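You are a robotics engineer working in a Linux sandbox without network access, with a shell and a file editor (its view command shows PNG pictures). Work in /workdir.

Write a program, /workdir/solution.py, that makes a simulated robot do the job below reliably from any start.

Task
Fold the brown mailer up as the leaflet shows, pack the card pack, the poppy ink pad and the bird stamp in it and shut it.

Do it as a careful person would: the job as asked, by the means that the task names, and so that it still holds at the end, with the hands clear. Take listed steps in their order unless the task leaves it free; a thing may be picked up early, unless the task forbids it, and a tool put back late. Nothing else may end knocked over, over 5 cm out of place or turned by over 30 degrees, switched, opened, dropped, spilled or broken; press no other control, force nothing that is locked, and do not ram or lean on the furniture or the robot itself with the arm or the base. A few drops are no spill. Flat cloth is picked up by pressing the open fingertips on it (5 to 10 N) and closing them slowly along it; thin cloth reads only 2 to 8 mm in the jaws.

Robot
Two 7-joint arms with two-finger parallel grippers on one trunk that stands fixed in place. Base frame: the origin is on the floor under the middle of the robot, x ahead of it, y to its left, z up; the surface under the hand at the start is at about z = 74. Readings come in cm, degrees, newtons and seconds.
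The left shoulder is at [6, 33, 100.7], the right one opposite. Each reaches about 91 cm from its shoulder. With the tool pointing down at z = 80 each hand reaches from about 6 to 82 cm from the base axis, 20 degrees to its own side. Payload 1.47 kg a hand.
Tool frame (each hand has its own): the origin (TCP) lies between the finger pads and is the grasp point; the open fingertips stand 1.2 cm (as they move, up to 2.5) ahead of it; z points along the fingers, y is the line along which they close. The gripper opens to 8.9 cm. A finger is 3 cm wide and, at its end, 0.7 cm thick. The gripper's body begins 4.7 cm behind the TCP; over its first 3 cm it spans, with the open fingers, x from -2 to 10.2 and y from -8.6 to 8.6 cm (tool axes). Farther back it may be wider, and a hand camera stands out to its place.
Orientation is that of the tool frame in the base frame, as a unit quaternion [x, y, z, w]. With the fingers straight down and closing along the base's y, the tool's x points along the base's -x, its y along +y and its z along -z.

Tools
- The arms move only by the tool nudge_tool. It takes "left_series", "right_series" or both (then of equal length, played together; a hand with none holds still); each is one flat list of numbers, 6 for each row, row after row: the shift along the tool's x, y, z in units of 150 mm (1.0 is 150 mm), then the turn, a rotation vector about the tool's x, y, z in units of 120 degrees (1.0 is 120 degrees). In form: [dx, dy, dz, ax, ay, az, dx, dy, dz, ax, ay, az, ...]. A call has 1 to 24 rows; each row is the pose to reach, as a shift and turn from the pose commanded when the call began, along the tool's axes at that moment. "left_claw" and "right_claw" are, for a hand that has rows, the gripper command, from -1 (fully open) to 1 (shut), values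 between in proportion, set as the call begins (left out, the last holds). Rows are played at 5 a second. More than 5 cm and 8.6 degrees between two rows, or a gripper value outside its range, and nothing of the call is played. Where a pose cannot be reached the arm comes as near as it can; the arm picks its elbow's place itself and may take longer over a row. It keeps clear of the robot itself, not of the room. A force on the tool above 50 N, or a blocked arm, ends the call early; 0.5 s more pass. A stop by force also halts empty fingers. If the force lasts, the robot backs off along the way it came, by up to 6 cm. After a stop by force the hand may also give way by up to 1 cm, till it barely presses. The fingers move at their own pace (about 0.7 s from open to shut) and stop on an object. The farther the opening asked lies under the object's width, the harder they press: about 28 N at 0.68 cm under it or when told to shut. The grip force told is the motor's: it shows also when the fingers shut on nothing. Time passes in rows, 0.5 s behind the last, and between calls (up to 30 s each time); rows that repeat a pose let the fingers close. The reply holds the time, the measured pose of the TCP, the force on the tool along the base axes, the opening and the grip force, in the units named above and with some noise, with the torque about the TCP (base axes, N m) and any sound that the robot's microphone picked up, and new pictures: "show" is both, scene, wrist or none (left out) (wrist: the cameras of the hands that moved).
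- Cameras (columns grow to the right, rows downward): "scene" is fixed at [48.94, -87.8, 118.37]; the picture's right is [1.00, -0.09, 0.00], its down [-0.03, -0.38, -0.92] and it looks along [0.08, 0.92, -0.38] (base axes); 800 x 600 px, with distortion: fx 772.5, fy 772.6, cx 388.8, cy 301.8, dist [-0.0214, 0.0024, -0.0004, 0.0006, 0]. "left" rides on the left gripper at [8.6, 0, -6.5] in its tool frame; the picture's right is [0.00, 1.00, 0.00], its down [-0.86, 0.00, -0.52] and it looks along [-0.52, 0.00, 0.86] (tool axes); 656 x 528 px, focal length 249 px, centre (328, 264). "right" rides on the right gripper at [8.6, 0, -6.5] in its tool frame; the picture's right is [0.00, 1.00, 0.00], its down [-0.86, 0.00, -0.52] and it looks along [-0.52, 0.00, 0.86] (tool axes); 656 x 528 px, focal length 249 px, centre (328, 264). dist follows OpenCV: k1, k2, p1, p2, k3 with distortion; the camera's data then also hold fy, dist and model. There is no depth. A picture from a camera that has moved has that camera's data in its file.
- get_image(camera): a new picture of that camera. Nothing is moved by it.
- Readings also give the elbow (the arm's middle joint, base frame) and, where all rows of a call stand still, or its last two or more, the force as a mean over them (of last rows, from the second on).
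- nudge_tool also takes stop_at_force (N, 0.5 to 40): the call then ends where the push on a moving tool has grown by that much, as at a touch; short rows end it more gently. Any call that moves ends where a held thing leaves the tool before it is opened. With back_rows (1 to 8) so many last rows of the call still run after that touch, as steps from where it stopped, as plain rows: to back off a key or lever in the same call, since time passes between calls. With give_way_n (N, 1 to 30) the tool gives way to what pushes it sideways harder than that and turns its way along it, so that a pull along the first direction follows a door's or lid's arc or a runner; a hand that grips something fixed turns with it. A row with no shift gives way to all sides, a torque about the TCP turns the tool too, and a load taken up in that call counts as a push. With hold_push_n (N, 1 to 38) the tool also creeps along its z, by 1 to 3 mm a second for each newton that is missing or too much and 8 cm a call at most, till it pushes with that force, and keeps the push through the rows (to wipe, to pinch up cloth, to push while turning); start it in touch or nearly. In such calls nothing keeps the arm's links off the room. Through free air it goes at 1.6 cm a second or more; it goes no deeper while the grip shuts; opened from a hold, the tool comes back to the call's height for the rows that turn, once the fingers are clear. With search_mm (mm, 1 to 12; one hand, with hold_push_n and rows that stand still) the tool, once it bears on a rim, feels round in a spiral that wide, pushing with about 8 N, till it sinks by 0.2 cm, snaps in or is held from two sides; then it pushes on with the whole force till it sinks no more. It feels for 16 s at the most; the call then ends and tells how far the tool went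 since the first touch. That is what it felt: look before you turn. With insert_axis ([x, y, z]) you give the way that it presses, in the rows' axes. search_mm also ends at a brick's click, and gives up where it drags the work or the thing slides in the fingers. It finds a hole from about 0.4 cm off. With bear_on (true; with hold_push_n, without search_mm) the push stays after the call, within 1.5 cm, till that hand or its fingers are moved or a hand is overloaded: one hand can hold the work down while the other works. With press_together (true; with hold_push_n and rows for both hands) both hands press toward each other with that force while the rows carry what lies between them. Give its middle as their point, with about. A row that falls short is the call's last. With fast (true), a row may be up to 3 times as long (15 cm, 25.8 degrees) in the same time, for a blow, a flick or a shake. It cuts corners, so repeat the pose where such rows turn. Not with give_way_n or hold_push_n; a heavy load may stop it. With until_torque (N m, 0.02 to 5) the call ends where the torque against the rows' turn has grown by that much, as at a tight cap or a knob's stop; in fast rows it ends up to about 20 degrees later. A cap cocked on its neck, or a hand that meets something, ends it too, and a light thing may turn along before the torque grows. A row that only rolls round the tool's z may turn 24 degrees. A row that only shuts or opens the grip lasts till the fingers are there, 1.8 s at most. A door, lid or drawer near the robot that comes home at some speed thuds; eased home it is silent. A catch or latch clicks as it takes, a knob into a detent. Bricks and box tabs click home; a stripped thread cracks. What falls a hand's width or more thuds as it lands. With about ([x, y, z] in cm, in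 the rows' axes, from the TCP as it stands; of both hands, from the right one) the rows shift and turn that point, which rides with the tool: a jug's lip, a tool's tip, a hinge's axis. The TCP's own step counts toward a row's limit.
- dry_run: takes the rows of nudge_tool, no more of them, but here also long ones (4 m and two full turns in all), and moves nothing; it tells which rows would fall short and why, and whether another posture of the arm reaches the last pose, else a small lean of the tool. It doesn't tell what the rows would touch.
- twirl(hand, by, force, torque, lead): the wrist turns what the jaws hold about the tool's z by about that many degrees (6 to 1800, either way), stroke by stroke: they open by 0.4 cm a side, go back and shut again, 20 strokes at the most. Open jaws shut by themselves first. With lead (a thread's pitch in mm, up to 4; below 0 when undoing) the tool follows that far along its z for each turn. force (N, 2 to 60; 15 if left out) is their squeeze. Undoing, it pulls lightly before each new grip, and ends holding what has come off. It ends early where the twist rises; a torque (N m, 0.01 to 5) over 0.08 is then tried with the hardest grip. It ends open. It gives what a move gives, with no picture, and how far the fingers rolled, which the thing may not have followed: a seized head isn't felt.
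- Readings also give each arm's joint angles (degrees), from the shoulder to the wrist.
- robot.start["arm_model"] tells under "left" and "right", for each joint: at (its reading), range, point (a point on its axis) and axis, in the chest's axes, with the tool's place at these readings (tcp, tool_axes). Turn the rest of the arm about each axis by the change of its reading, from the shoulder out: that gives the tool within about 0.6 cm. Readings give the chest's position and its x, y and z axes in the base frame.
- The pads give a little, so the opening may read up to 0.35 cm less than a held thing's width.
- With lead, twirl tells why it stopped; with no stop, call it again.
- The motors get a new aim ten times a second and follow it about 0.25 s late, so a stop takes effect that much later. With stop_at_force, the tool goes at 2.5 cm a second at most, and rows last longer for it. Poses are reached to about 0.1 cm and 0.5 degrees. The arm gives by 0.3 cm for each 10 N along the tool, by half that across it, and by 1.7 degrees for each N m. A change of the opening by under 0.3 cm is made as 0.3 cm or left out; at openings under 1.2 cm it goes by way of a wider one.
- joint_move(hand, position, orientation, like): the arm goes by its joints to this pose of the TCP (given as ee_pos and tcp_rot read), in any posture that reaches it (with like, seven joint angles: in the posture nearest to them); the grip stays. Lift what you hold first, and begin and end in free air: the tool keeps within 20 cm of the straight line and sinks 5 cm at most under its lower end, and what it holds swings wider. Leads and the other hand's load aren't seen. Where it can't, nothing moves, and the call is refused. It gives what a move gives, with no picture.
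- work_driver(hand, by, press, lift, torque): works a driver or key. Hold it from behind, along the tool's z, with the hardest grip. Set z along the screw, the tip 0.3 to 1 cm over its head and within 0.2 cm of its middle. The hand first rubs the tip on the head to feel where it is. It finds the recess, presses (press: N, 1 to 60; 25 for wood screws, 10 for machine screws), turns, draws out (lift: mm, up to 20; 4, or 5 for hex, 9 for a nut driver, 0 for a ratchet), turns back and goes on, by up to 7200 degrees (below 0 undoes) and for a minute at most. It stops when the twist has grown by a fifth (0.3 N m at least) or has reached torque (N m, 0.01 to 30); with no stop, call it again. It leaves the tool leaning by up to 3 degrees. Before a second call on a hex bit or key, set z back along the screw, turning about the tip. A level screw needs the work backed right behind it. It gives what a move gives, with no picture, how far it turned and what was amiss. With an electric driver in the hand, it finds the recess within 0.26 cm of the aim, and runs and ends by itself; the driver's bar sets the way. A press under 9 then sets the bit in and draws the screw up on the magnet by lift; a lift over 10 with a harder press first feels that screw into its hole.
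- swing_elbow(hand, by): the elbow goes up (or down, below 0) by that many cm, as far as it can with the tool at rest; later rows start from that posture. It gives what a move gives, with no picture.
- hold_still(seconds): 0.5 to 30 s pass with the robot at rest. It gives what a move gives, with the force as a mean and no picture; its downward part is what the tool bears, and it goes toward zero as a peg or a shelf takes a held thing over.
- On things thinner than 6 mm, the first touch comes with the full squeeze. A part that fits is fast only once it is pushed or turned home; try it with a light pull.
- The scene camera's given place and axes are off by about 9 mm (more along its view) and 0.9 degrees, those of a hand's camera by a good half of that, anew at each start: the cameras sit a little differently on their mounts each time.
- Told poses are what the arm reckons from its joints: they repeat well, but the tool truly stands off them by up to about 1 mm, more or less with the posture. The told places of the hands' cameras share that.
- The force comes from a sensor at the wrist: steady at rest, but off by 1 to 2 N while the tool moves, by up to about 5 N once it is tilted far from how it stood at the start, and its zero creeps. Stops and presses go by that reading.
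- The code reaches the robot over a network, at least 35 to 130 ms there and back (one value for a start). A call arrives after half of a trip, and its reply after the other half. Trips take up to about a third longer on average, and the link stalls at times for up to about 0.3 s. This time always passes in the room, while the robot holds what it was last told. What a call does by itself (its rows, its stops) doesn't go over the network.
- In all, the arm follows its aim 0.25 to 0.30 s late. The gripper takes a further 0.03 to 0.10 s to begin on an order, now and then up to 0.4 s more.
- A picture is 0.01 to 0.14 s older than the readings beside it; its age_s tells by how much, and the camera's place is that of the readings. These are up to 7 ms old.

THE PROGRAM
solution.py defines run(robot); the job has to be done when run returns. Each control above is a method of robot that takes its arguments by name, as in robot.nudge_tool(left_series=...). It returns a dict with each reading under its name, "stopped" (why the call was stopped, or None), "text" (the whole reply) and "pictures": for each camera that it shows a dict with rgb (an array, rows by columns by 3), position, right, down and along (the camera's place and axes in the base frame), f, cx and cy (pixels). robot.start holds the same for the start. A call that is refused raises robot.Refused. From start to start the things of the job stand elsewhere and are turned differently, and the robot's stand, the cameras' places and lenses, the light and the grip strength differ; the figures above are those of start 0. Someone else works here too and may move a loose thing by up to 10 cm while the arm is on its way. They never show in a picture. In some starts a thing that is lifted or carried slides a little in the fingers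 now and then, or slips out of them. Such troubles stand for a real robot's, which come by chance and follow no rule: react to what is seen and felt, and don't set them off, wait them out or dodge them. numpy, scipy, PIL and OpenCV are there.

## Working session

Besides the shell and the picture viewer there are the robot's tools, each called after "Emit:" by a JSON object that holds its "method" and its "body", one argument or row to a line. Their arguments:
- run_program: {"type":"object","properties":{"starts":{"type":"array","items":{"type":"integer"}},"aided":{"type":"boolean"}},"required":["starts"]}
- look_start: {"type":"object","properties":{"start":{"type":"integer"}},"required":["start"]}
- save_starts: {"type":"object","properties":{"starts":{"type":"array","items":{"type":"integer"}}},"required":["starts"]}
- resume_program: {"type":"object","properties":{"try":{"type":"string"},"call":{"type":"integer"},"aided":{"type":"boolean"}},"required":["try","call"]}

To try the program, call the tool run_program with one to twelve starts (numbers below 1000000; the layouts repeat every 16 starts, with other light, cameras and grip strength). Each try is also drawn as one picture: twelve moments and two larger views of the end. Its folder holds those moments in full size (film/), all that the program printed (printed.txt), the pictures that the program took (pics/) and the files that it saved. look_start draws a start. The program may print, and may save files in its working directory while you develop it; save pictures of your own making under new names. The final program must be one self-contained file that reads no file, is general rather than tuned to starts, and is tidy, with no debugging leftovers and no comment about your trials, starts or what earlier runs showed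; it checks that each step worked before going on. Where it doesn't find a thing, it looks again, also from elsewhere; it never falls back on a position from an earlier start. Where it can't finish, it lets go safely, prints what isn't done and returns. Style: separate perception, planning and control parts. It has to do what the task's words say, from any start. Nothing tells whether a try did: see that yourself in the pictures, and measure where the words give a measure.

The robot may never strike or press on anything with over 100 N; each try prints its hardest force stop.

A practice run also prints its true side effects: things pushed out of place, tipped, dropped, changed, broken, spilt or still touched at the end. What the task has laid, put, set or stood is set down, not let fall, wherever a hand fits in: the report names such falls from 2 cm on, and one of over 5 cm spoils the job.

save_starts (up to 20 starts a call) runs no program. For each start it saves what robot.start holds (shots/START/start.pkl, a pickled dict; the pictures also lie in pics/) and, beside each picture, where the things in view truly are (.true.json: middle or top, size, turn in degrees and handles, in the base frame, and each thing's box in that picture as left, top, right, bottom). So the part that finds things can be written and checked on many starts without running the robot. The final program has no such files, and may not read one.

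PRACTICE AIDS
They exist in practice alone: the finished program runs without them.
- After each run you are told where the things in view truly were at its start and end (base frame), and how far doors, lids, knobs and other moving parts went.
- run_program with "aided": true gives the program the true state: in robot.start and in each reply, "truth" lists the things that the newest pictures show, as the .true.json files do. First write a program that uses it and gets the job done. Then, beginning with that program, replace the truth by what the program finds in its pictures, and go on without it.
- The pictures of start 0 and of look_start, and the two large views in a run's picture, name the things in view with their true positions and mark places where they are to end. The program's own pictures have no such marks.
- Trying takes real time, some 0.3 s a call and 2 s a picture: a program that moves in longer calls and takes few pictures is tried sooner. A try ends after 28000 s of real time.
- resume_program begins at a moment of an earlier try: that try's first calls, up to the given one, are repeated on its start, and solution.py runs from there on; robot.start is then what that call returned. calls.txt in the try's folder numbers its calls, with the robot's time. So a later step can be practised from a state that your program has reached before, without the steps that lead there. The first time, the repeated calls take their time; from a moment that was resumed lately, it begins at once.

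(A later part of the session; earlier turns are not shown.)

View /workdir/v/leaflet0.png

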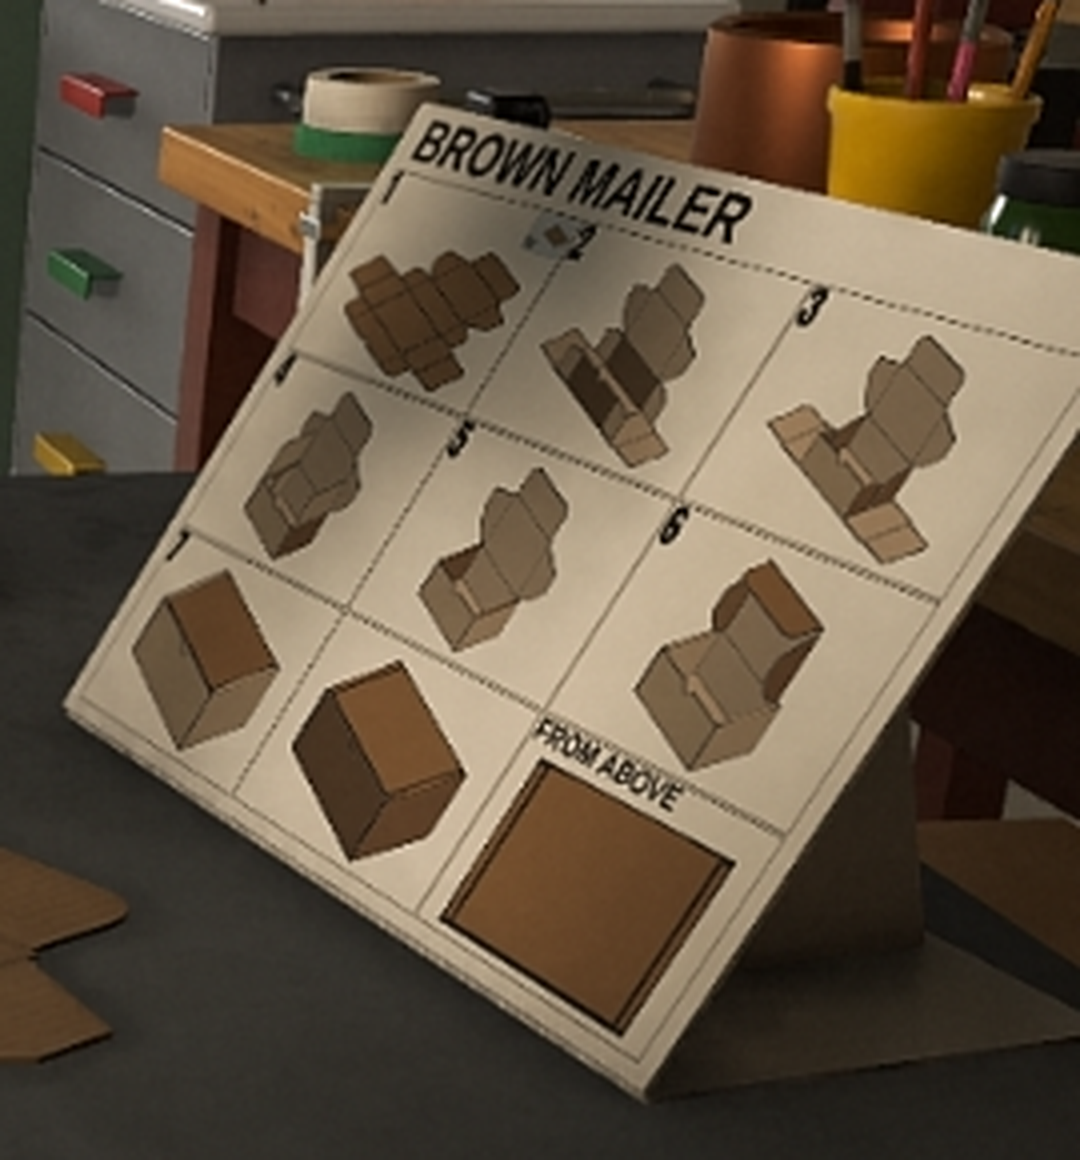

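View /workdir/v/blank0.png

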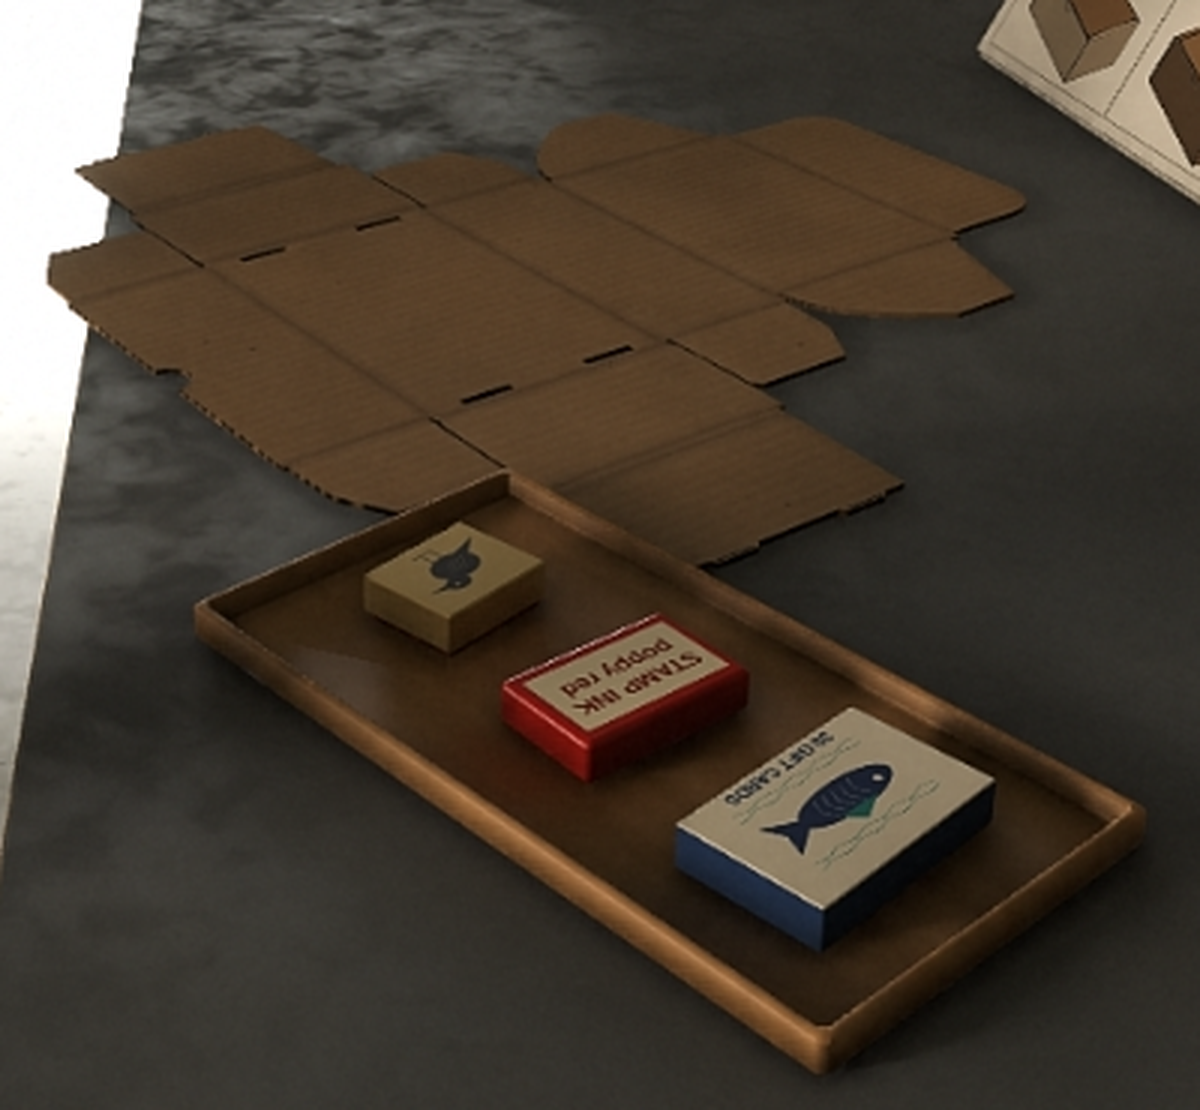

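View /workdir/v/blank0l.png

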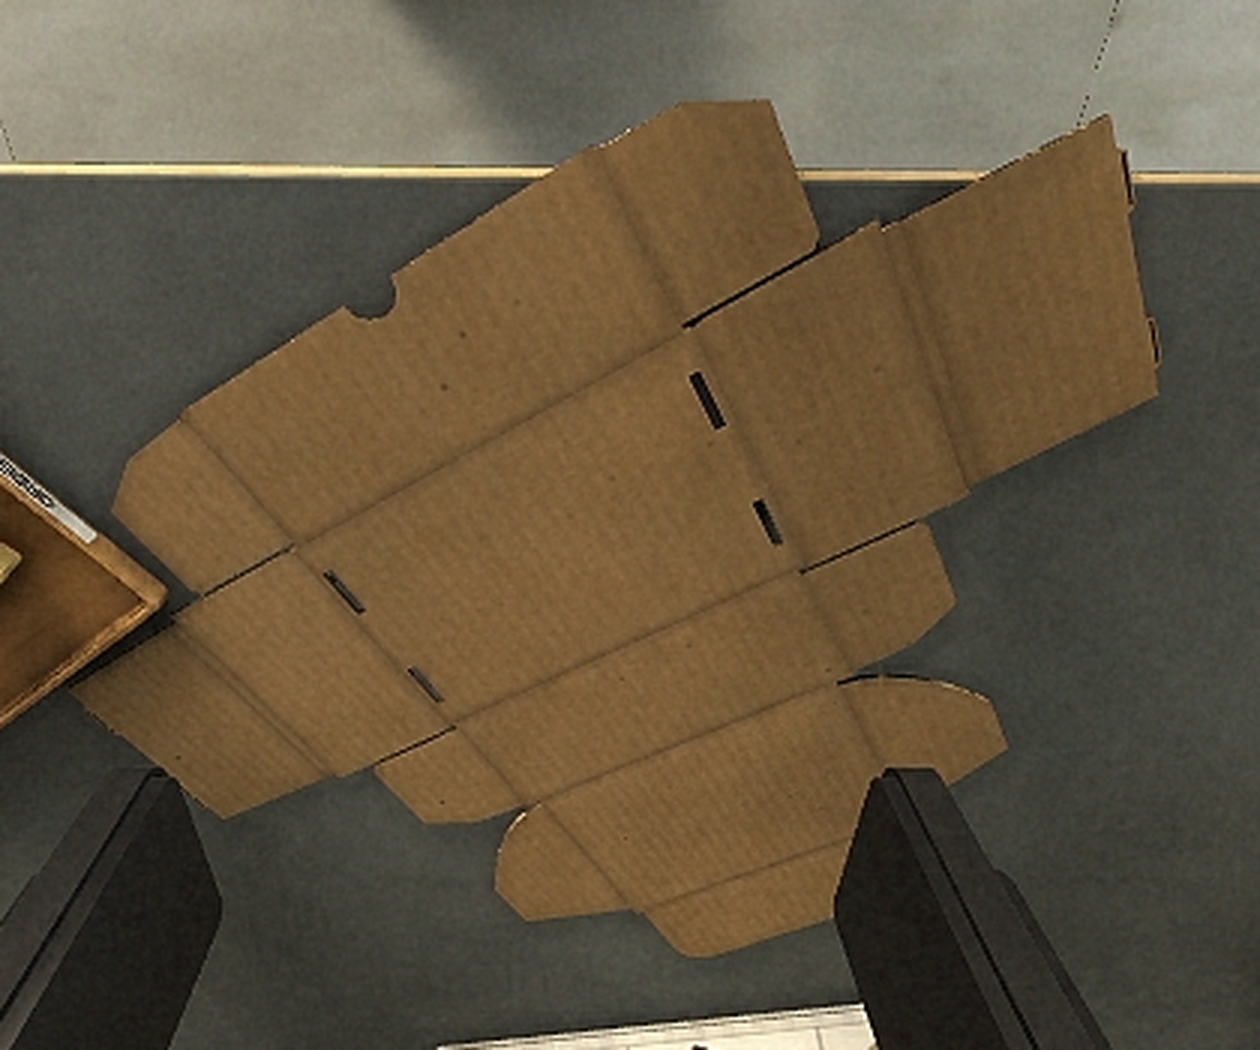

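```bash
cd /workdir; cat > util.py <<'E'
import pickle, json, numpy as np, cv2
from PIL import Image
def load(i): return pickle.load(open(f'/workdir/shots/{i}/start.pkl','rb'))
def truth(i):
    th={}
    for c in ['scene','left','right']:
        for t in json.load(open(f'/workdir/shots/{i}/pics/000_{c}.true.json'))['things']:
            th[t['name']]=t
    return th
def proj(p,P):
    P=np.asarray(P,float); d=P-np.asarray(p['position'])
    z=d@np.asarray(p['along']); z=np.where(z>0.1,z,np.nan)
    x=d@np.asarray(p['right'])/z; y=d@np.asarray(p['down'])/z
    if 'dist' in p:
        k1,k2,p1,p2,k3=p['dist']; r2=x*x+y*y; k=1+k1*r2+k2*r2*r2+k3*r2**3
        x,y=x*k+2*p1*x*y+p2*(r2+2*x*x), y*k+p1*(r2+2*y*y)+2*p2*x*y
    return np.stack([x*p['f']+p['cx'],y*p.get('fy',p['f'])+p['cy']],-1)
def ortho(p,org,ex,ey,xr,yr,res):
    xs=np.arange(xr[0],xr[1],1/res); ys=np.arange(yr[1],yr[0],-1/res)
    X,Y=np.meshgrid(xs,ys)
    P=np.asarray(org)+X[...,None]*np.asarray(ex)+Y[...,None]*np.asarray(ey)
    uv=np.nan_to_num(proj(p,P),nan=-100).astype(np.float32)
    return cv2.remap(p['rgb'],uv[...,0],uv[...,1],cv2.INTER_CUBIC)
E
python3 - <<'E'
from util import *
ims=[load(i)['pictures']['scene']['rgb'] for i in range(16)]
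for k in range(2):
    g=np.vstack([np.hstack([cv2.resize(ims[k*8+r*2+c],(640,480),interpolation=cv2.INTER_AREA) for c in range(2)]) for r in range(4)])
    Image.fromarray(g).save(f'v/scenes{k}.png')
rows=[]
for i in range(16):
    s=load(i); print(i,s['left_ee_pos'],s['right_ee_pos'],s['left_tcp_rot'],s['chest position'],s['pictures']['scene']['position'],s['pictures']['left']['f'],s['arm_model']['left']['point'][0])
E
```

```text
0 [45.67, 7.75, 97.39] [41.9, -27.1, 108.26] [0.0, 1.0, 0.0, 0.001] [-0.0, 0.0, 100.71] [ 48.94 -87.8  118.37] 248.6 [6.0, 33.0, 0.0]
1 [43.11, 16.78, 105.27] [41.91, -19.62, 103.53] [0.0, 1.0, 0.0, 0.0] [-0.02, -0.0, 100.72] [ 32.32  93.34 104.49] 248.6 [6.0, 33.0, 0.0]
2 [47.12, 24.19, 100.89] [42.42, -18.52, 106.42] [0.0, 1.0, 0.0, 0.0] [-0.01, 0.01, 100.7] [ 55.37  95.37 124.47] 248.6 [6.0, 33.0, 0.0]
3 [43.77, 15.13, 101.64] [43.51, -15.72, 102.15] [0.0, 1.0, 0.001, -0.001] [0.01, -0.0, 100.69] [ 21.6   79.45 124.84] 248.6 [6.0, 33.0, 0.0]
4 [43.57, 15.64, 103.36] [41.47, -20.51, 106.53] [-0.001, 1.0, 0.0, 0.0] [0.0, 0.01, 100.73] [ 17.24  81.24 126.32] 248.6 [6.0, 33.0, 0.0]
5 [47.94, 26.34, 102.51] [43.36, -16.21, 104.12] [0.0, 1.0, 0.0, 0.0] [0.01, 0.0, 100.71] [ 60.87 -79.27 108.92] 248.6 [6.0, 33.0, 0.0]
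6 [43.18, 16.7, 105.31] [39.73, -23.75, 103.7] [0.0, 1.0, 0.0, 0.0] [-0.01, 0.01, 100.69] [ 58.88  91.74 117.07] 248.6 [6.0, 33.0, 0.0]
7 [45.9, 20.52, 108.2] [44.36, -13.15, 100.56] [0.0, 1.0, 0.0, 0.0] [-0.02, 0.01, 100.71] [ 70.46  97.08 120.7 ] 248.6 [6.0, 33.0, 0.0]
8 [37.32, 11.85, 107.73] [38.74, -25.3, 106.22] [0.0, 1.0, -0.001, 0.001] [-0.01, -0.01, 100.69] [ 17.58  65.9  122.2 ] 248.6 [6.0, 33.0, 0.0]
9 [42.14, 19.02, 107.17] [44.1, -67.8, 98.8] [0.001, 1.0, 0.0, 0.0] [0.01, -0.0, 100.71] [ 20.82  84.2  107.95] 248.6 [6.0, 33.0, 0.0]
10 [48.56, 12.38, 104.09] [37.57, -27.03, 108.29] [0.0, 1.0, 0.0, 0.0] [-0.0, 0.01, 100.71] [  7.34  69.21 124.44] 248.6 [6.0, 33.0, 0.0]
11 [49.11, 20.96, 99.28] [60.43, -27.05, 99.2] [0.0, 1.0, 0.0, 0.0] [0.01, -0.0, 100.71] [  2.92 113.47 112.14] 248.6 [6.0, 33.0, 0.0]
12 [45.0, 10.81, 102.62] [45.64, -19.18, 100.85] [0.0, 1.0, 0.0, 0.0] [0.0, -0.01, 100.71] [ 34.76  89.34 113.01] 248.6 [6.0, 33.0, 0.0]
13 [58.93, 29.89, 97.6] [44.1, -14.02, 105.08] [-0.001, 1.0, 0.0, 0.001] [0.0, 0.0, 100.72] [ 27.1   92.32 105.21] 248.6 [6.0, 33.0, 0.0]
14 [43.79, 14.92, 102.76] [46.86, -22.11, 99.66] [0.0, 1.0, 0.0, 0.0] [-0.01, -0.01, 100.7] [-20.6  136.26 154.74] 248.6 [6.0, 33.0, 0.0]
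15 [44.24, 25.85, 98.87] [44.09, -14.14, 100.9] [0.001, 1.0, -0.002, 0.002] [-0.01, 0.0, 100.71] [ 19.05 -65.1  112.48] 248.6 [6.0, 33.0, 0.0]
```

View /workdir/v/scenes0.png

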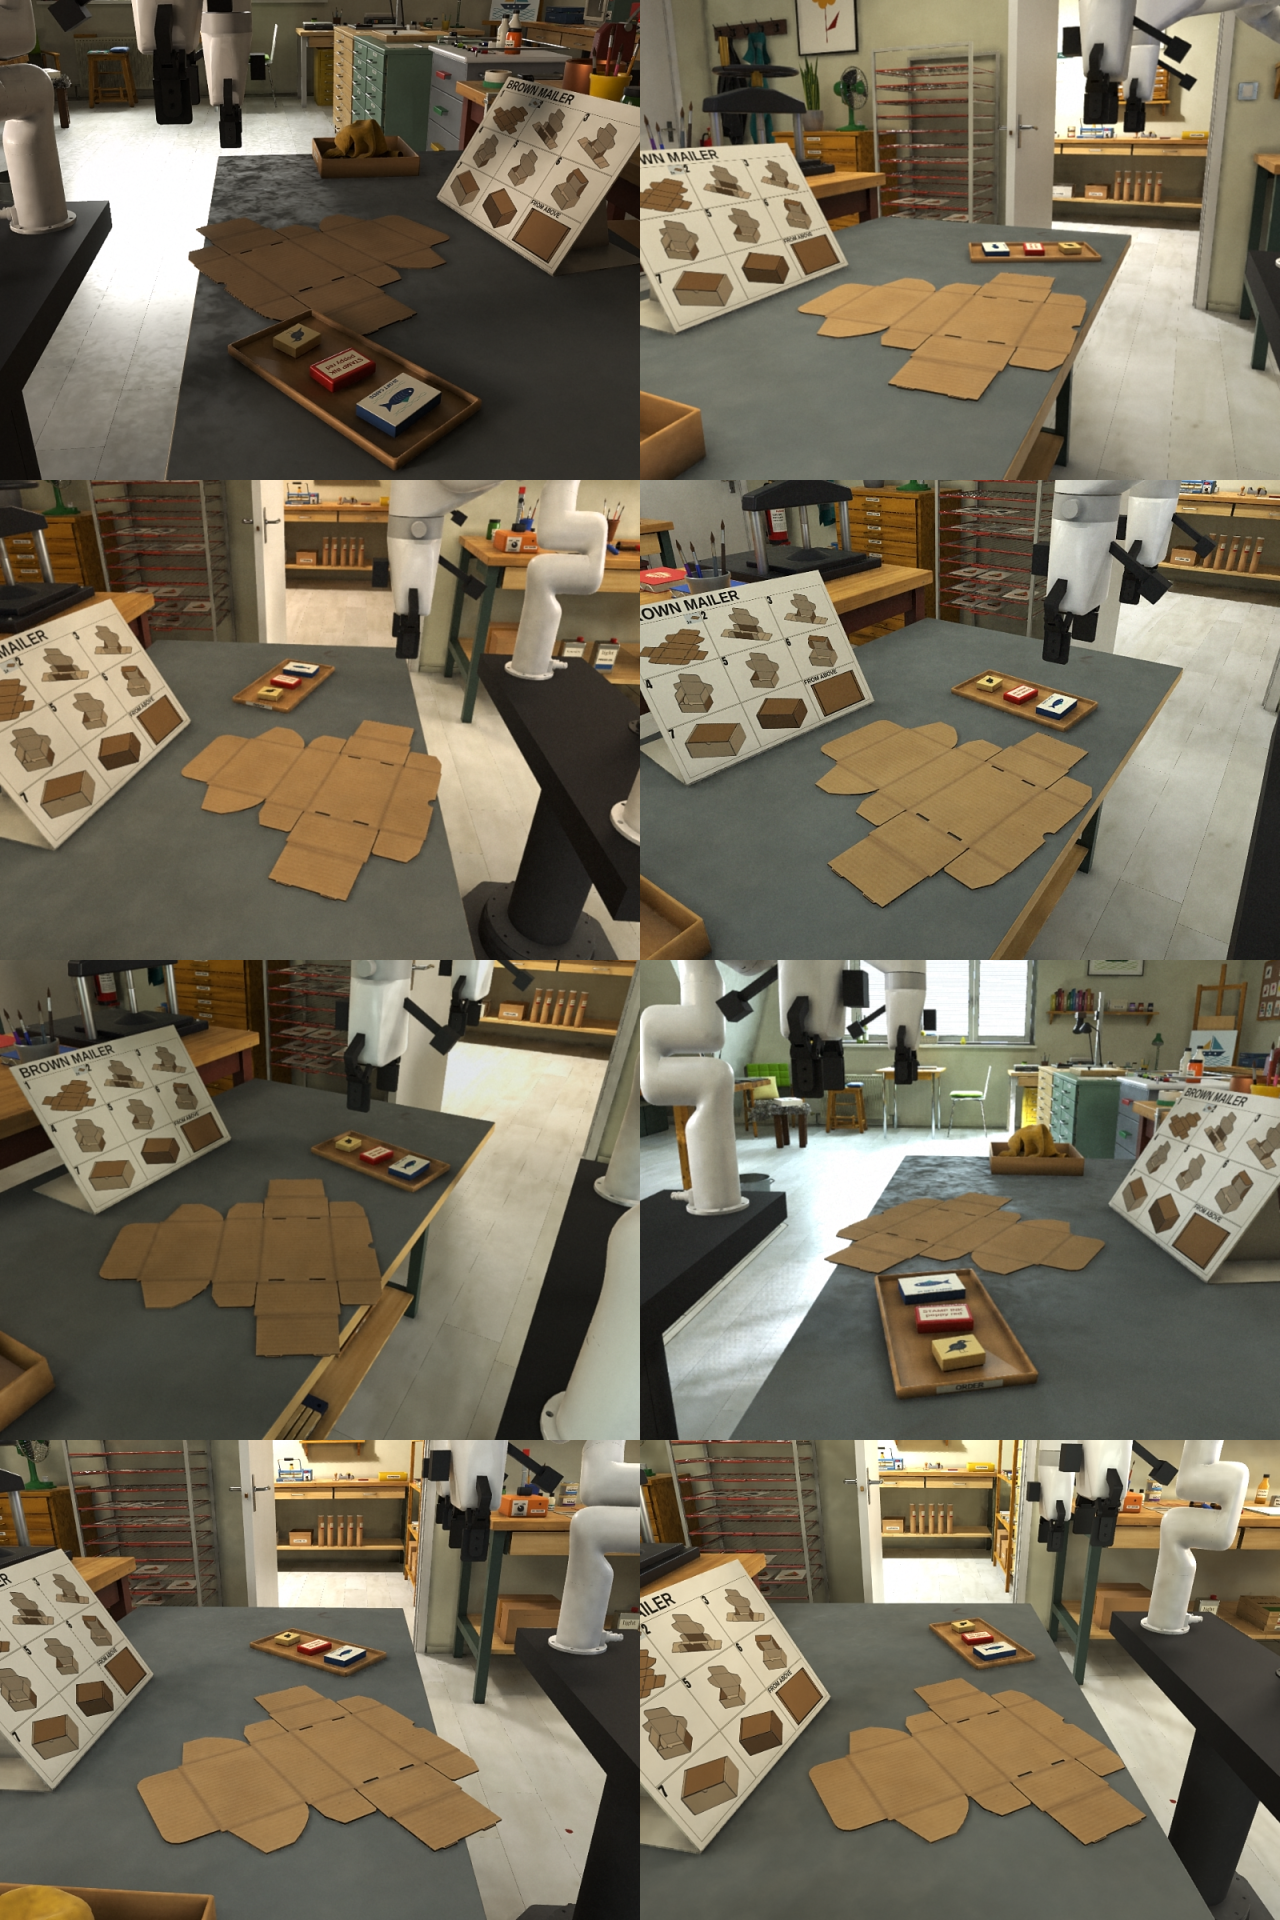

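View /workdir/v/scenes1.png

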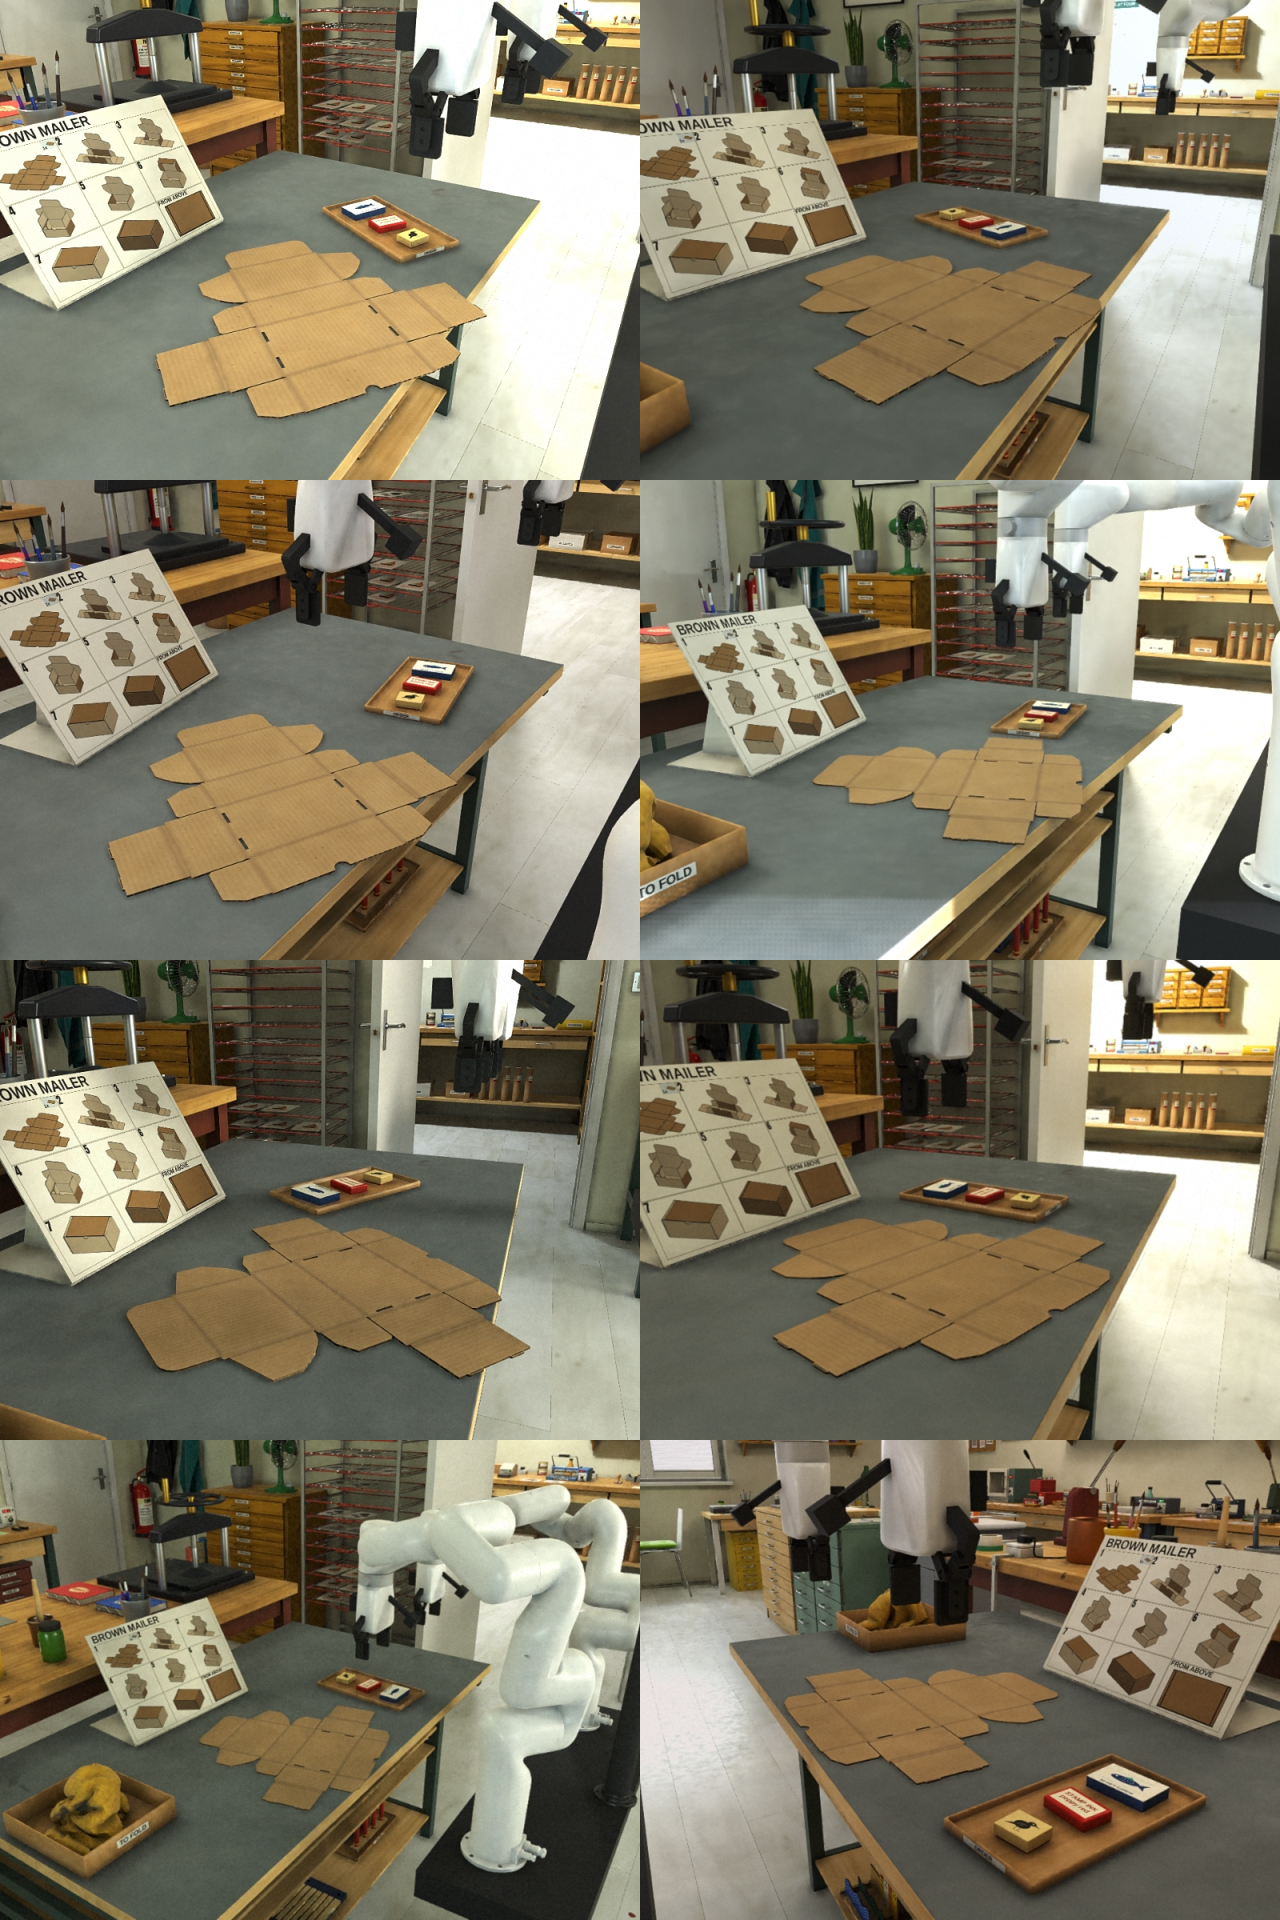

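```bash
cd /workdir; python3 - <<'E'
from util import *
import matplotlib
E
python3 - <<'E'
from util import *
# part geometry in mailer frame
acc={}
for i in range(16):
    th=truth(i); m=th['brown mailer']
    ax=[t for n,t in th.items() if n.endswith('front wall')][0]
    c=np.array(m['centre']); yaw=np.radians(m['yaw'])
    ex=np.array([np.cos(yaw),np.sin(yaw),0]); ey=np.array([-np.sin(yaw),np.cos(yaw),0])
    for n,t in th.items():
        if 'moves' in t:
            f=lambda p:[(np.array(p)-c)@ex,(np.array(p)-c)@ey]
            acc.setdefault(n,[]).append(f(t['pivot'])+f(t['centre'])+(f(t['handles'][0]) if 'handles' in t else [0,0])+[t['shut_open'][0],t['shut_open'][1]])
for n,v in acc.items(): print(n,len(v),np.round(np.mean(v,0),2))
i=15
s=load(i); th=truth(i); m=th['brown mailer']; c=np.array(m['centre']); c[2]=74.3; yaw=np.radians(m['yaw'])
ex=np.array([np.cos(yaw),np.sin(yaw),0]); ey=np.array([-np.sin(yaw),np.cos(yaw),0])
for i in [0]:
  s=load(i); th=truth(i); m=th['brown mailer']; c=np.array(m['centre']); c[2]=74.3; yaw=np.radians(m['yaw'])
  ex=np.array([np.cos(yaw),np.sin(yaw),0]); ey=np.array([-np.sin(yaw),np.cos(yaw),0])
  im=ortho(s['pictures']['left'],c,ex,ey,(-28,28),(-16,36),20).copy()
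  for x in range(-25,26,5): cv2.line(im,((x+28)*20,0),((x+28)*20,12),(255,255,0),1); cv2.putText(im,str(x),((x+28)*20,25),0,0.4,(255,255,0))
  for y in range(-15,36,5): cv2.line(im,(0,(36-y)*20),(12,(36-y)*20),(255,255,0),1); cv2.putText(im,str(y),(14,(36-y)*20),0,0.4,(255,255,0))
  Image.fromarray(im).save('v/ortho.png')
s=load(4); im=Image.fromarray(s['pictures']['scene']['rgb'])
im.crop((0,70,300,330)).resize((1350,1170),Image.LANCZOS).save('v/leaflet4.png')
E
```

```text
brown mailer front wall 16 [ 1.00e-02 -6.15e+00  1.00e-02 -9.77e+00  0.00e+00  0.00e+00  9.00e+01
  0.00e+00]
brown mailer left front ear 16 [ -9.49  -9.89 -12.26  -9.69 -14.44  -9.29  90.     0.  ]
brown mailer left outer wall 16 [-9.830e+00 -2.000e-02 -1.351e+01 -1.000e-02  0.000e+00  0.000e+00
  9.000e+01  0.000e+00]
brown mailer left wall top 14 [-1.714e+01 -2.000e-02 -1.748e+01 -3.000e-02  0.000e+00  0.000e+00
  9.000e+01  0.000e+00]
brown mailer right front ear 15 [ 9.5  -9.87 12.27 -9.67 14.44 -9.26 90.    0.  ]
brown mailer back wall 16 [ 0.00e+00  6.15e+00 -2.00e-02  9.80e+00  0.00e+00  0.00e+00  9.00e+01
  0.00e+00]
brown mailer left inner wall 8 [-1.783e+01  1.000e-02 -2.143e+01  1.000e-02 -2.425e+01  3.000e-02
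  9.000e+01  0.000e+00]
brown mailer left back ear 11 [ -9.49   9.87 -12.27   9.66 -14.44   9.27  90.     0.  ]
brown mailer right outer wall 16 [9.83e+00 0.00e+00 1.35e+01 1.00e-02 0.00e+00 0.00e+00 9.00e+01 0.00e+00]
brown mailer right wall top 13 [1.712e+01 2.000e-02 1.750e+01 2.000e-02 0.000e+00 0.000e+00 9.000e+01
 0.000e+00]
brown mailer right back ear 11 [ 9.44  9.89 12.22  9.69 14.39  9.32 90.    0.  ]
brown mailer right inner wall 9 [1.780e+01 2.000e-02 2.139e+01 1.000e-02 2.425e+01 1.000e-02 9.000e+01
 0.000e+00]
brown mailer right lid wing 1 [ 8.53 19.37 11.3  19.5  14.17 20.77 90.    0.  ]
brown mailer lid 2 [-1.000e-02  1.348e+01  1.000e-02  1.942e+01  0.000e+00  0.000e+00
  9.000e+01  0.000e+00]
brown mailer left lid wing 1 [ -8.72  19.29 -11.5   19.49 -14.38  20.7   90.     0.  ]Traceback (most recent call last):
  File "<stdin>", line 2, in <module>
ModuleNotFoundError: No module named 'matplotlib'
```

View /workdir/v/ortho.png

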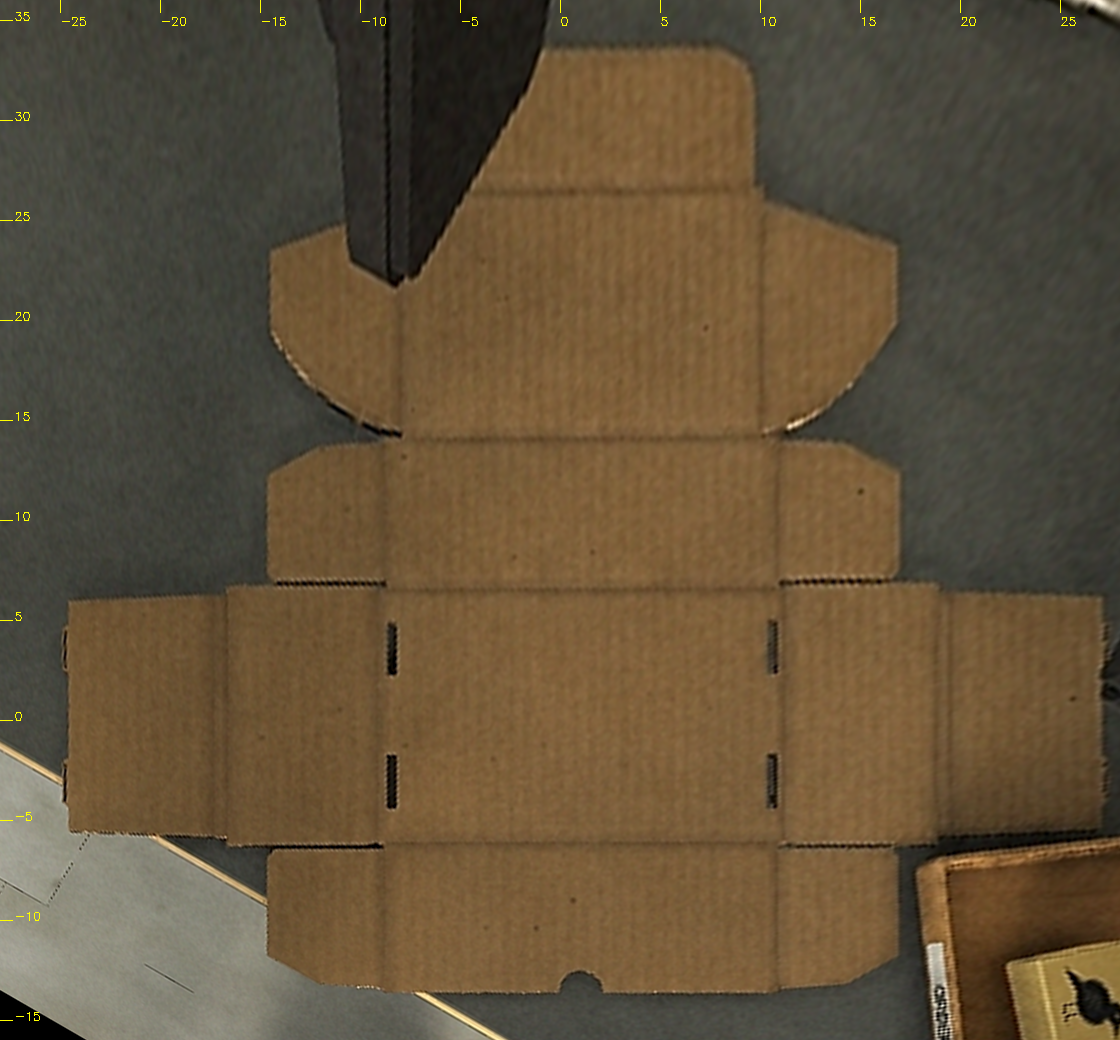

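```bash
cd /workdir; mkdir -p dev; cat > dev/lib0.py <<'E'
import numpy as np, cv2, time, pickle
from scipy.spatial.transform import Rotation as Rot

def unit(v):
    v=np.asarray(v,float); return v/np.linalg.norm(v)
def rot(axis,deg): return Rot.from_rotvec(unit(axis)*np.radians(deg)).as_matrix()
def frame(z,x):
    z=unit(z); x=np.asarray(x,float); x=unit(x-z*(x@z)); return np.stack([x,np.cross(z,x),z],1)
DOWN=frame([0,0,-1],[-1,0,0])
def ang(A,B): return np.degrees(Rot.from_matrix(A.T@B).magnitude())

class Bot:
    def __init__(s,robot):
        s.r=robot; s.last=robot.start; s.cmd={}; s.truth={}; s.n=0
        for h in ('left','right'): s.sync(h)
        s.note(robot.start)
    def note(s,rep):
        s.last=rep
        t=rep.get('truth')
        if t:
            if isinstance(t,dict): t=t.get('things',t)
            for x in t: s.truth[x['name'].replace('brown mailer ','')]=x
        return rep
    def pose(s,h): return np.array(s.last[h+'_ee_pos'],float),Rot.from_quat(s.last[h+'_tcp_rot']).as_matrix()
    def force(s,h): return np.array(s.last[h+'_ft_force'],float)
    def sync(s,h): s.cmd[h]=s.pose(h)
    def rows(s,h,poses):
        p0,R0=s.cmd[h]; out=[]
        for p,R in poses:
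            out+=list(R0.T@(np.asarray(p)-p0)/15)+list(np.degrees(Rot.from_matrix(R0.T@R).as_rotvec())/120)
        return [float(v) for v in out]
    def play(s,left=None,right=None,**kw):
        ser={h:list(v) for h,v in (('left',left),('right',right)) if v}
        n=max(len(v) for v in ser.values())
        for v in ser.values(): v+= [v[-1]]*(n-len(v))
        show=kw.pop('show',None)
        for i in range(0,n,24):
            a=dict(kw)
            for h,v in ser.items(): a[h+'_series']=s.rows(h,v[i:i+24])
            if show and i+24>=n: a['show']=show
            rep=s.note(s.r.nudge_tool(**a))
            if rep['stopped']:
                print('  stopped:',rep['stopped'])
                for h in ser: s.sync(h)
                return rep
            for h,v in ser.items(): s.cmd[h]=(np.asarray(v[i:i+24][-1][0],float),v[i:i+24][-1][1])
        return rep
    def line(s,h,*way,step=4.5,turn=8):
        p0,R0=s.cmd[h]; out=[]
        for p,R in way:
            p=p0 if p is None else np.asarray(p,float); R=R0 if R is None else R
            rv=Rot.from_matrix(R0.T@R).as_rotvec()
            n=max(1,int(np.ceil(max(np.linalg.norm(p-p0)/step,np.degrees(np.linalg.norm(rv))/turn))))
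            out+=[(p0+(p-p0)*k/n,R0@Rot.from_rotvec(rv*k/n).as_matrix()) for k in range(1,n+1)]
            p0,R0=p,R
        return out
    def go(s,h,*way,step=4.5,turn=8,claw=None,**kw):
        if claw is not None: kw[h+'_claw']=claw
        return s.play(**{h:s.line(h,*way,step=step,turn=turn)},**kw)
    def rel(s,h,d,**kw): return s.go(h,(s.cmd[h][0]+np.asarray(d,float),None),**kw)
    def pic(s,cam):
        rep=s.r.get_image(camera=cam); s.note({**s.last,**rep}); return rep['pictures'][cam]
    def st(s,tag=''):
        o=f"{tag} t={s.last['t']}"
        for h in ('left','right'):
            p,R=s.pose(h)
            o+=f" | {h[0]} p={np.round(p,2)} err={np.round(p-s.cmd[h][0],2)} {ang(R,s.cmd[h][1]):.1f} F={s.last[h+'_ft_force']} w={s.last[h+'_width']}"
        print(o)
    def hinges(s):
        print('   ',{k:v['now'] for k,v in s.truth.items() if 'now' in v},[s.truth['brown mailer'][k] for k in ('centre','yaw','tilt')] if 'brown mailer' in s.truth else '')
E
cat > dev/e1.py <<'E'
def run(robot):
    b=Bot(robot)
    print(type(robot.start.get('truth')), str(robot.start.get('truth'))[:300])
    print([m for m in dir(robot) if not m.startswith('_')])
    t=time.time()
    rep=b.go('left',([66,8,98],rot([0,1,0],-20)@DOWN),show='wrist'); b.st('leaflet')
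    print(rep['text']); print(list(rep.keys()))
    rep=b.go('left',([48,8,100],DOWN),claw=1); b.st('back')
    # right camera looks at left gripper from the side
    b.go('right',([48,-10,100],rot([1,0,0],55)@rot([0,0,1],90)@DOWN),show='wrist'); b.st('side')
    print(b.last['right_joint angles'])
    b.go('left',([48,8,100],rot([0,0,1],90)@DOWN)); b.st('turned'); print(b.last['left_joint angles'])
    b.pic('right')
    b.go('left',(None,None),claw=-1); b.go('left',(None,None),claw=-1)
    b.pic('right')
    b.go('left',(None,None),claw=0); b.go('left',(None,None),claw=0);b.st('half')
    rep=robot.get_image(camera='scene'); print(rep['text'], list(rep.keys()))
    print(robot.dry_run(left_series=[0,0,1,0,0,0, 0,0,1,0,0,1.4,0,-3,1,0,0,1.4])['text'])
    print(time.time()-t)
E
cat > mk.sh <<'E'
#!/bin/bash
cd /workdir; cat "$@" > solution.py; python3 -m py_compile solution.py
E
chmod +x mk.sh; ./mk.sh dev/lib0.py dev/e1.py
```

```text
(no output)
```

Emit:
{"method": "run_program", "body": {
  "starts": [15],
  "aided": true
}}

```text
start 15: the program ran to its end; ended at 16 s after 12 calls; force stops 0; side effects: none; picture: runs/002_start15/film.png
truly, at the start (base frame, cm): brown mailer middle [53.7, 23.5, 74.1], turned -89.0 degrees; card pack middle [70.5, -16.4, 75.2], turned -80.0 degrees; brown mailer inside top [54.1, 23.5, 74.3], turned -89.0 degrees; poppy ink pad middle [61.6, -17.6, 75.2], turned -87.0 degrees; bird stamp middle [53.2, -18.7, 75.3], turned -77.0 degrees; brown mailer front wall middle [44.0, 23.3, 74.1], turned to 0.0 degrees (shut 90.0, open 0.0); brown mailer left front ear middle [43.9, 35.6, 74.1], turned to -0.0 degrees (shut 90.0, open 0.0); brown mailer left outer wall middle [53.5, 37.0, 74.1], turned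 to 0.0 degrees (shut 90.0, open 0.0); brown mailer right front ear middle [44.2, 11.1, 74.1], turned to -0.0 degrees (shut 90.0, open 0.0); brown mailer left wall top middle [53.5, 40.9, 74.1], turned to 0.0 degrees (shut 90.0, open 0.0); brown mailer right outer wall middle [53.9, 10.0, 74.1], turned to 0.0 degrees (shut 90.0, open 0.0); brown mailer back wall middle [63.5, 23.6, 74.1], turned to -0.0 degrees (shut 90.0, open 0.0); order tray middle [62.1, -17.5, 74.6], turned -83.0 degrees; brown mailer left inner wall middle [53.4, 44.9, 74.1], turned to 0.0 degrees (shut 90.0, open 0.0); brown mailer left back ear middle [63.2, 35.9, 74.1], turned to 0.0 degrees (shut 90.0, open 0.0); brown mailer right inner wall middle [54.0, 2.1, 74.1], turned to 0.0 degrees (shut 90.0, open 0.0)
truly, at the end (base frame, cm): brown mailer middle [53.7, 23.5, 74.1], turned -89.0 degrees; card pack middle [70.5, -16.4, 75.2], turned -80.0 degrees; brown mailer inside top [54.1, 23.5, 74.3], turned -89.0 degrees; poppy ink pad middle [61.6, -17.6, 75.2], turned -87.0 degrees; bird stamp middle [53.2, -18.7, 75.3], turned -77.0 degrees; brown mailer right front ear middle [44.2, 11.1, 74.1], turned to -0.0 degrees (shut 90.0, open 0.0); brown mailer right outer wall middle [53.9, 10.0, 74.1], turned to 0.0 degrees (shut 90.0, open 0.0); brown mailer right wall top middle [54.0, 6.0, 74.1], turned to 0.0 degrees (shut 90.0, open 0.0); brown mailer right inner wall middle [54.0, 2.1, 74.1], turned to 0.0 degrees (shut 90.0, open 0.0); brown mailer front wall middle [44.0, 23.3, 74.1], turned to 0.0 degrees (shut 90.0, open 0.0); brown mailer right back ear middle [63.6, 11.3, 74.1], turned to 0.0 degrees (shut 90.0, open 0.0); order tray middle [62.1, -17.5, 74.6], turned -83.0 degrees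; brown mailer back wall middle [63.5, 23.6, 74.1], turned to -0.0 degrees (shut 90.0, open 0.0); brown mailer right lid wing middle [73.3, 12.3, 74.1], turned to 0.0 degrees (shut 90.0, open 0.0); brown mailer left front ear middle [43.9, 35.6, 74.1], turned to -0.0 degrees (shut 90.0, open 0.0); brown mailer left outer wall middle [53.5, 37.0, 74.1], turned to 0.0 degrees (shut 90.0, open 0.0)
truly, parts that move: brown mailer front wall turns from 90 (shut) to 0 (open) degrees: 0 at the start, 0 to 0 on the way, 0 at the end; brown mailer left front ear turns from 90 (shut) to 0 (open) degrees: -0 at the start, -0 to -0 on the way, -0 at the end; brown mailer left outer wall turns from 90 (shut) to 0 (open) degrees: 0 at the start, 0 to 0 on the way, 0 at the end; brown mailer right front ear turns from 90 (shut) to 0 (open) degrees: -0 at the start, -0 to -0 on the way, -0 at the end; brown mailer left wall top turns from 90 (shut) to 0 (open) degrees: 0 at the start, 0 to 0 on the way, 0 at the end; brown mailer right outer wall turns from 90 (shut) to 0 (open) degrees: 0 at the start, 0 to 0 on the way, 0 at the end; brown mailer back wall turns from 90 (shut) to 0 (open) degrees: -0 at the start, -0 to -0 on the way, -0 at the end; brown mailer left inner wall turns from 90 (shut) to 0 (open) degrees: 0 at the start, 0 to 0 on the way, 0 at the end
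.6], 'yaw': -80.0, 'tilt': 0, 'foot_top_z': [74.4, 76.0]}, {'name': 'brown mailer inside',
['Refused', 'start']
leaflet t=2.9 | l p=[66.04  8.14 97.99] err=[ 0.04  0.14 -0.01] 0.1 F=[0.1, -0.3, 0.2] w=8.89 | r p=[ 44.08 -14.13 100.91] err=[-0.01  0.01  0.01] 0.0 F=[-0.1, 0.0, 0.0] w=8.89
t: 2.9
left_ee_pos: [66.04, 8.14, 97.99]
left_tcp_rot: [0.0, 0.985, 0.001, 0.173]
left_ft_force: [0.1, -0.3, 0.2]
left_wrist_torque: [0.05, 0.04, 0.05]
left_width: 8.89
left_grasp_force: 0.1
left_joint angles: [161.8, -33.4, -123.7, 90.1, -44.6, 58.4, -130.5]
left_elbow: [25.02, 34.71, 123.59]
right_ee_pos: [44.08, -14.13, 100.91]
right_tcp_rot: [0.0, 1.0, 0.0, 0.0]
right_ft_force: [-0.1, 0.0, 0.0]
right_wrist_torque: [0.01, -0.01, 0.01]
right_width: 8.89
right_grasp_force: 0.1
right_joint angles: [83.4, -16.7, -51.3, 120.3, -13.8, 70.8, -142.1]
right_elbow: [9.5, -38.71, 129.7]
left joints allow a turn about the tool's z of: [50.0, -310.0]
chest position: [-0.01, 0.0, 100.71]
chest axes: [[1.0, 0.0, 0.0], [0.0, 1.0, 0.0], [0.0, 0.0, 1.0]]
['stopped', 'text', 't', 'left_ee_pos', 'left_tcp_rot', 'left_ft_force', 'left_wrist_torque', 'left_width', 'left_grasp_force', 'left_joint angles', 'left_elbow', 'right_ee_pos', 'right_tcp_rot', 'right_ft_force', 'right_wrist_torque', 'right_width', 'right_grasp_force', 'right_joint angles', 'right_elbow', "left joints allow a turn about the tool's z of", 'chest position', 'chest axes', 'truth', 'pictures']
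back t=4.7 | l p=[ 48.02   8.09 100.01] err=[0.02 0.09 0.01] 0.2 F=[0.0, -0.2, 0.1] w=0.0 | r p=[ 44.09 -14.14 100.91] err=[0.   0.   0.01] 0.0 F=[-0.2, -0.3, -0.6] w=8.89
side t=8.2 | l p=[ 48.02   8.09 100.01] err=[0.02 0.09 0.01] 0.3 F=[-0.2, 0.0, 0.1] w=0.0 | r p=[ 47.07 -10.96 100.33] err=[-0.93 -0.96  0.33] 24.6 F=[0.4, 0.0, -0.6] w=8.89
[122.4, -115.5, -57.5, 132.8, -82.0, 87.1, -175.4]
turned t=11.9 | l p=[ 47.99   8.08 100.03] err=[-0.01  0.08  0.03] 0.1 F=[0.1, -0.2, 0.1] w=0.0 | r p=[ 47.07 -10.95 100.33] err=[-0.93 -0.95  0.33] 24.6 F=[0.5, 0.1, -0.6] w=8.89
[145.6, -6.3, -112.2, 108.4, -6.3, 69.4, -54.5]
half t=16.1 | l p=[ 47.99   8.08 100.02] err=[-0.01  0.08  0.02] 0.1 F=[0.1, -0.1, 0.1] w=4.41 | r p=[ 47.07 -10.95 100.33] err=[-0.93 -0.95  0.33] 24.6 F=[0.5, 0.1, -0.5] w=8.89
taken ['stopped', 'text', 'taken', 'truth', 'pictures']
left hand would fall short: row 2, 3 (row 2: joint 7 at its end (1 is at the shoulder); short by 0.2 cm and 3.0 degrees; no clear posture reaches the last pose from here)
17.48446798324585
```

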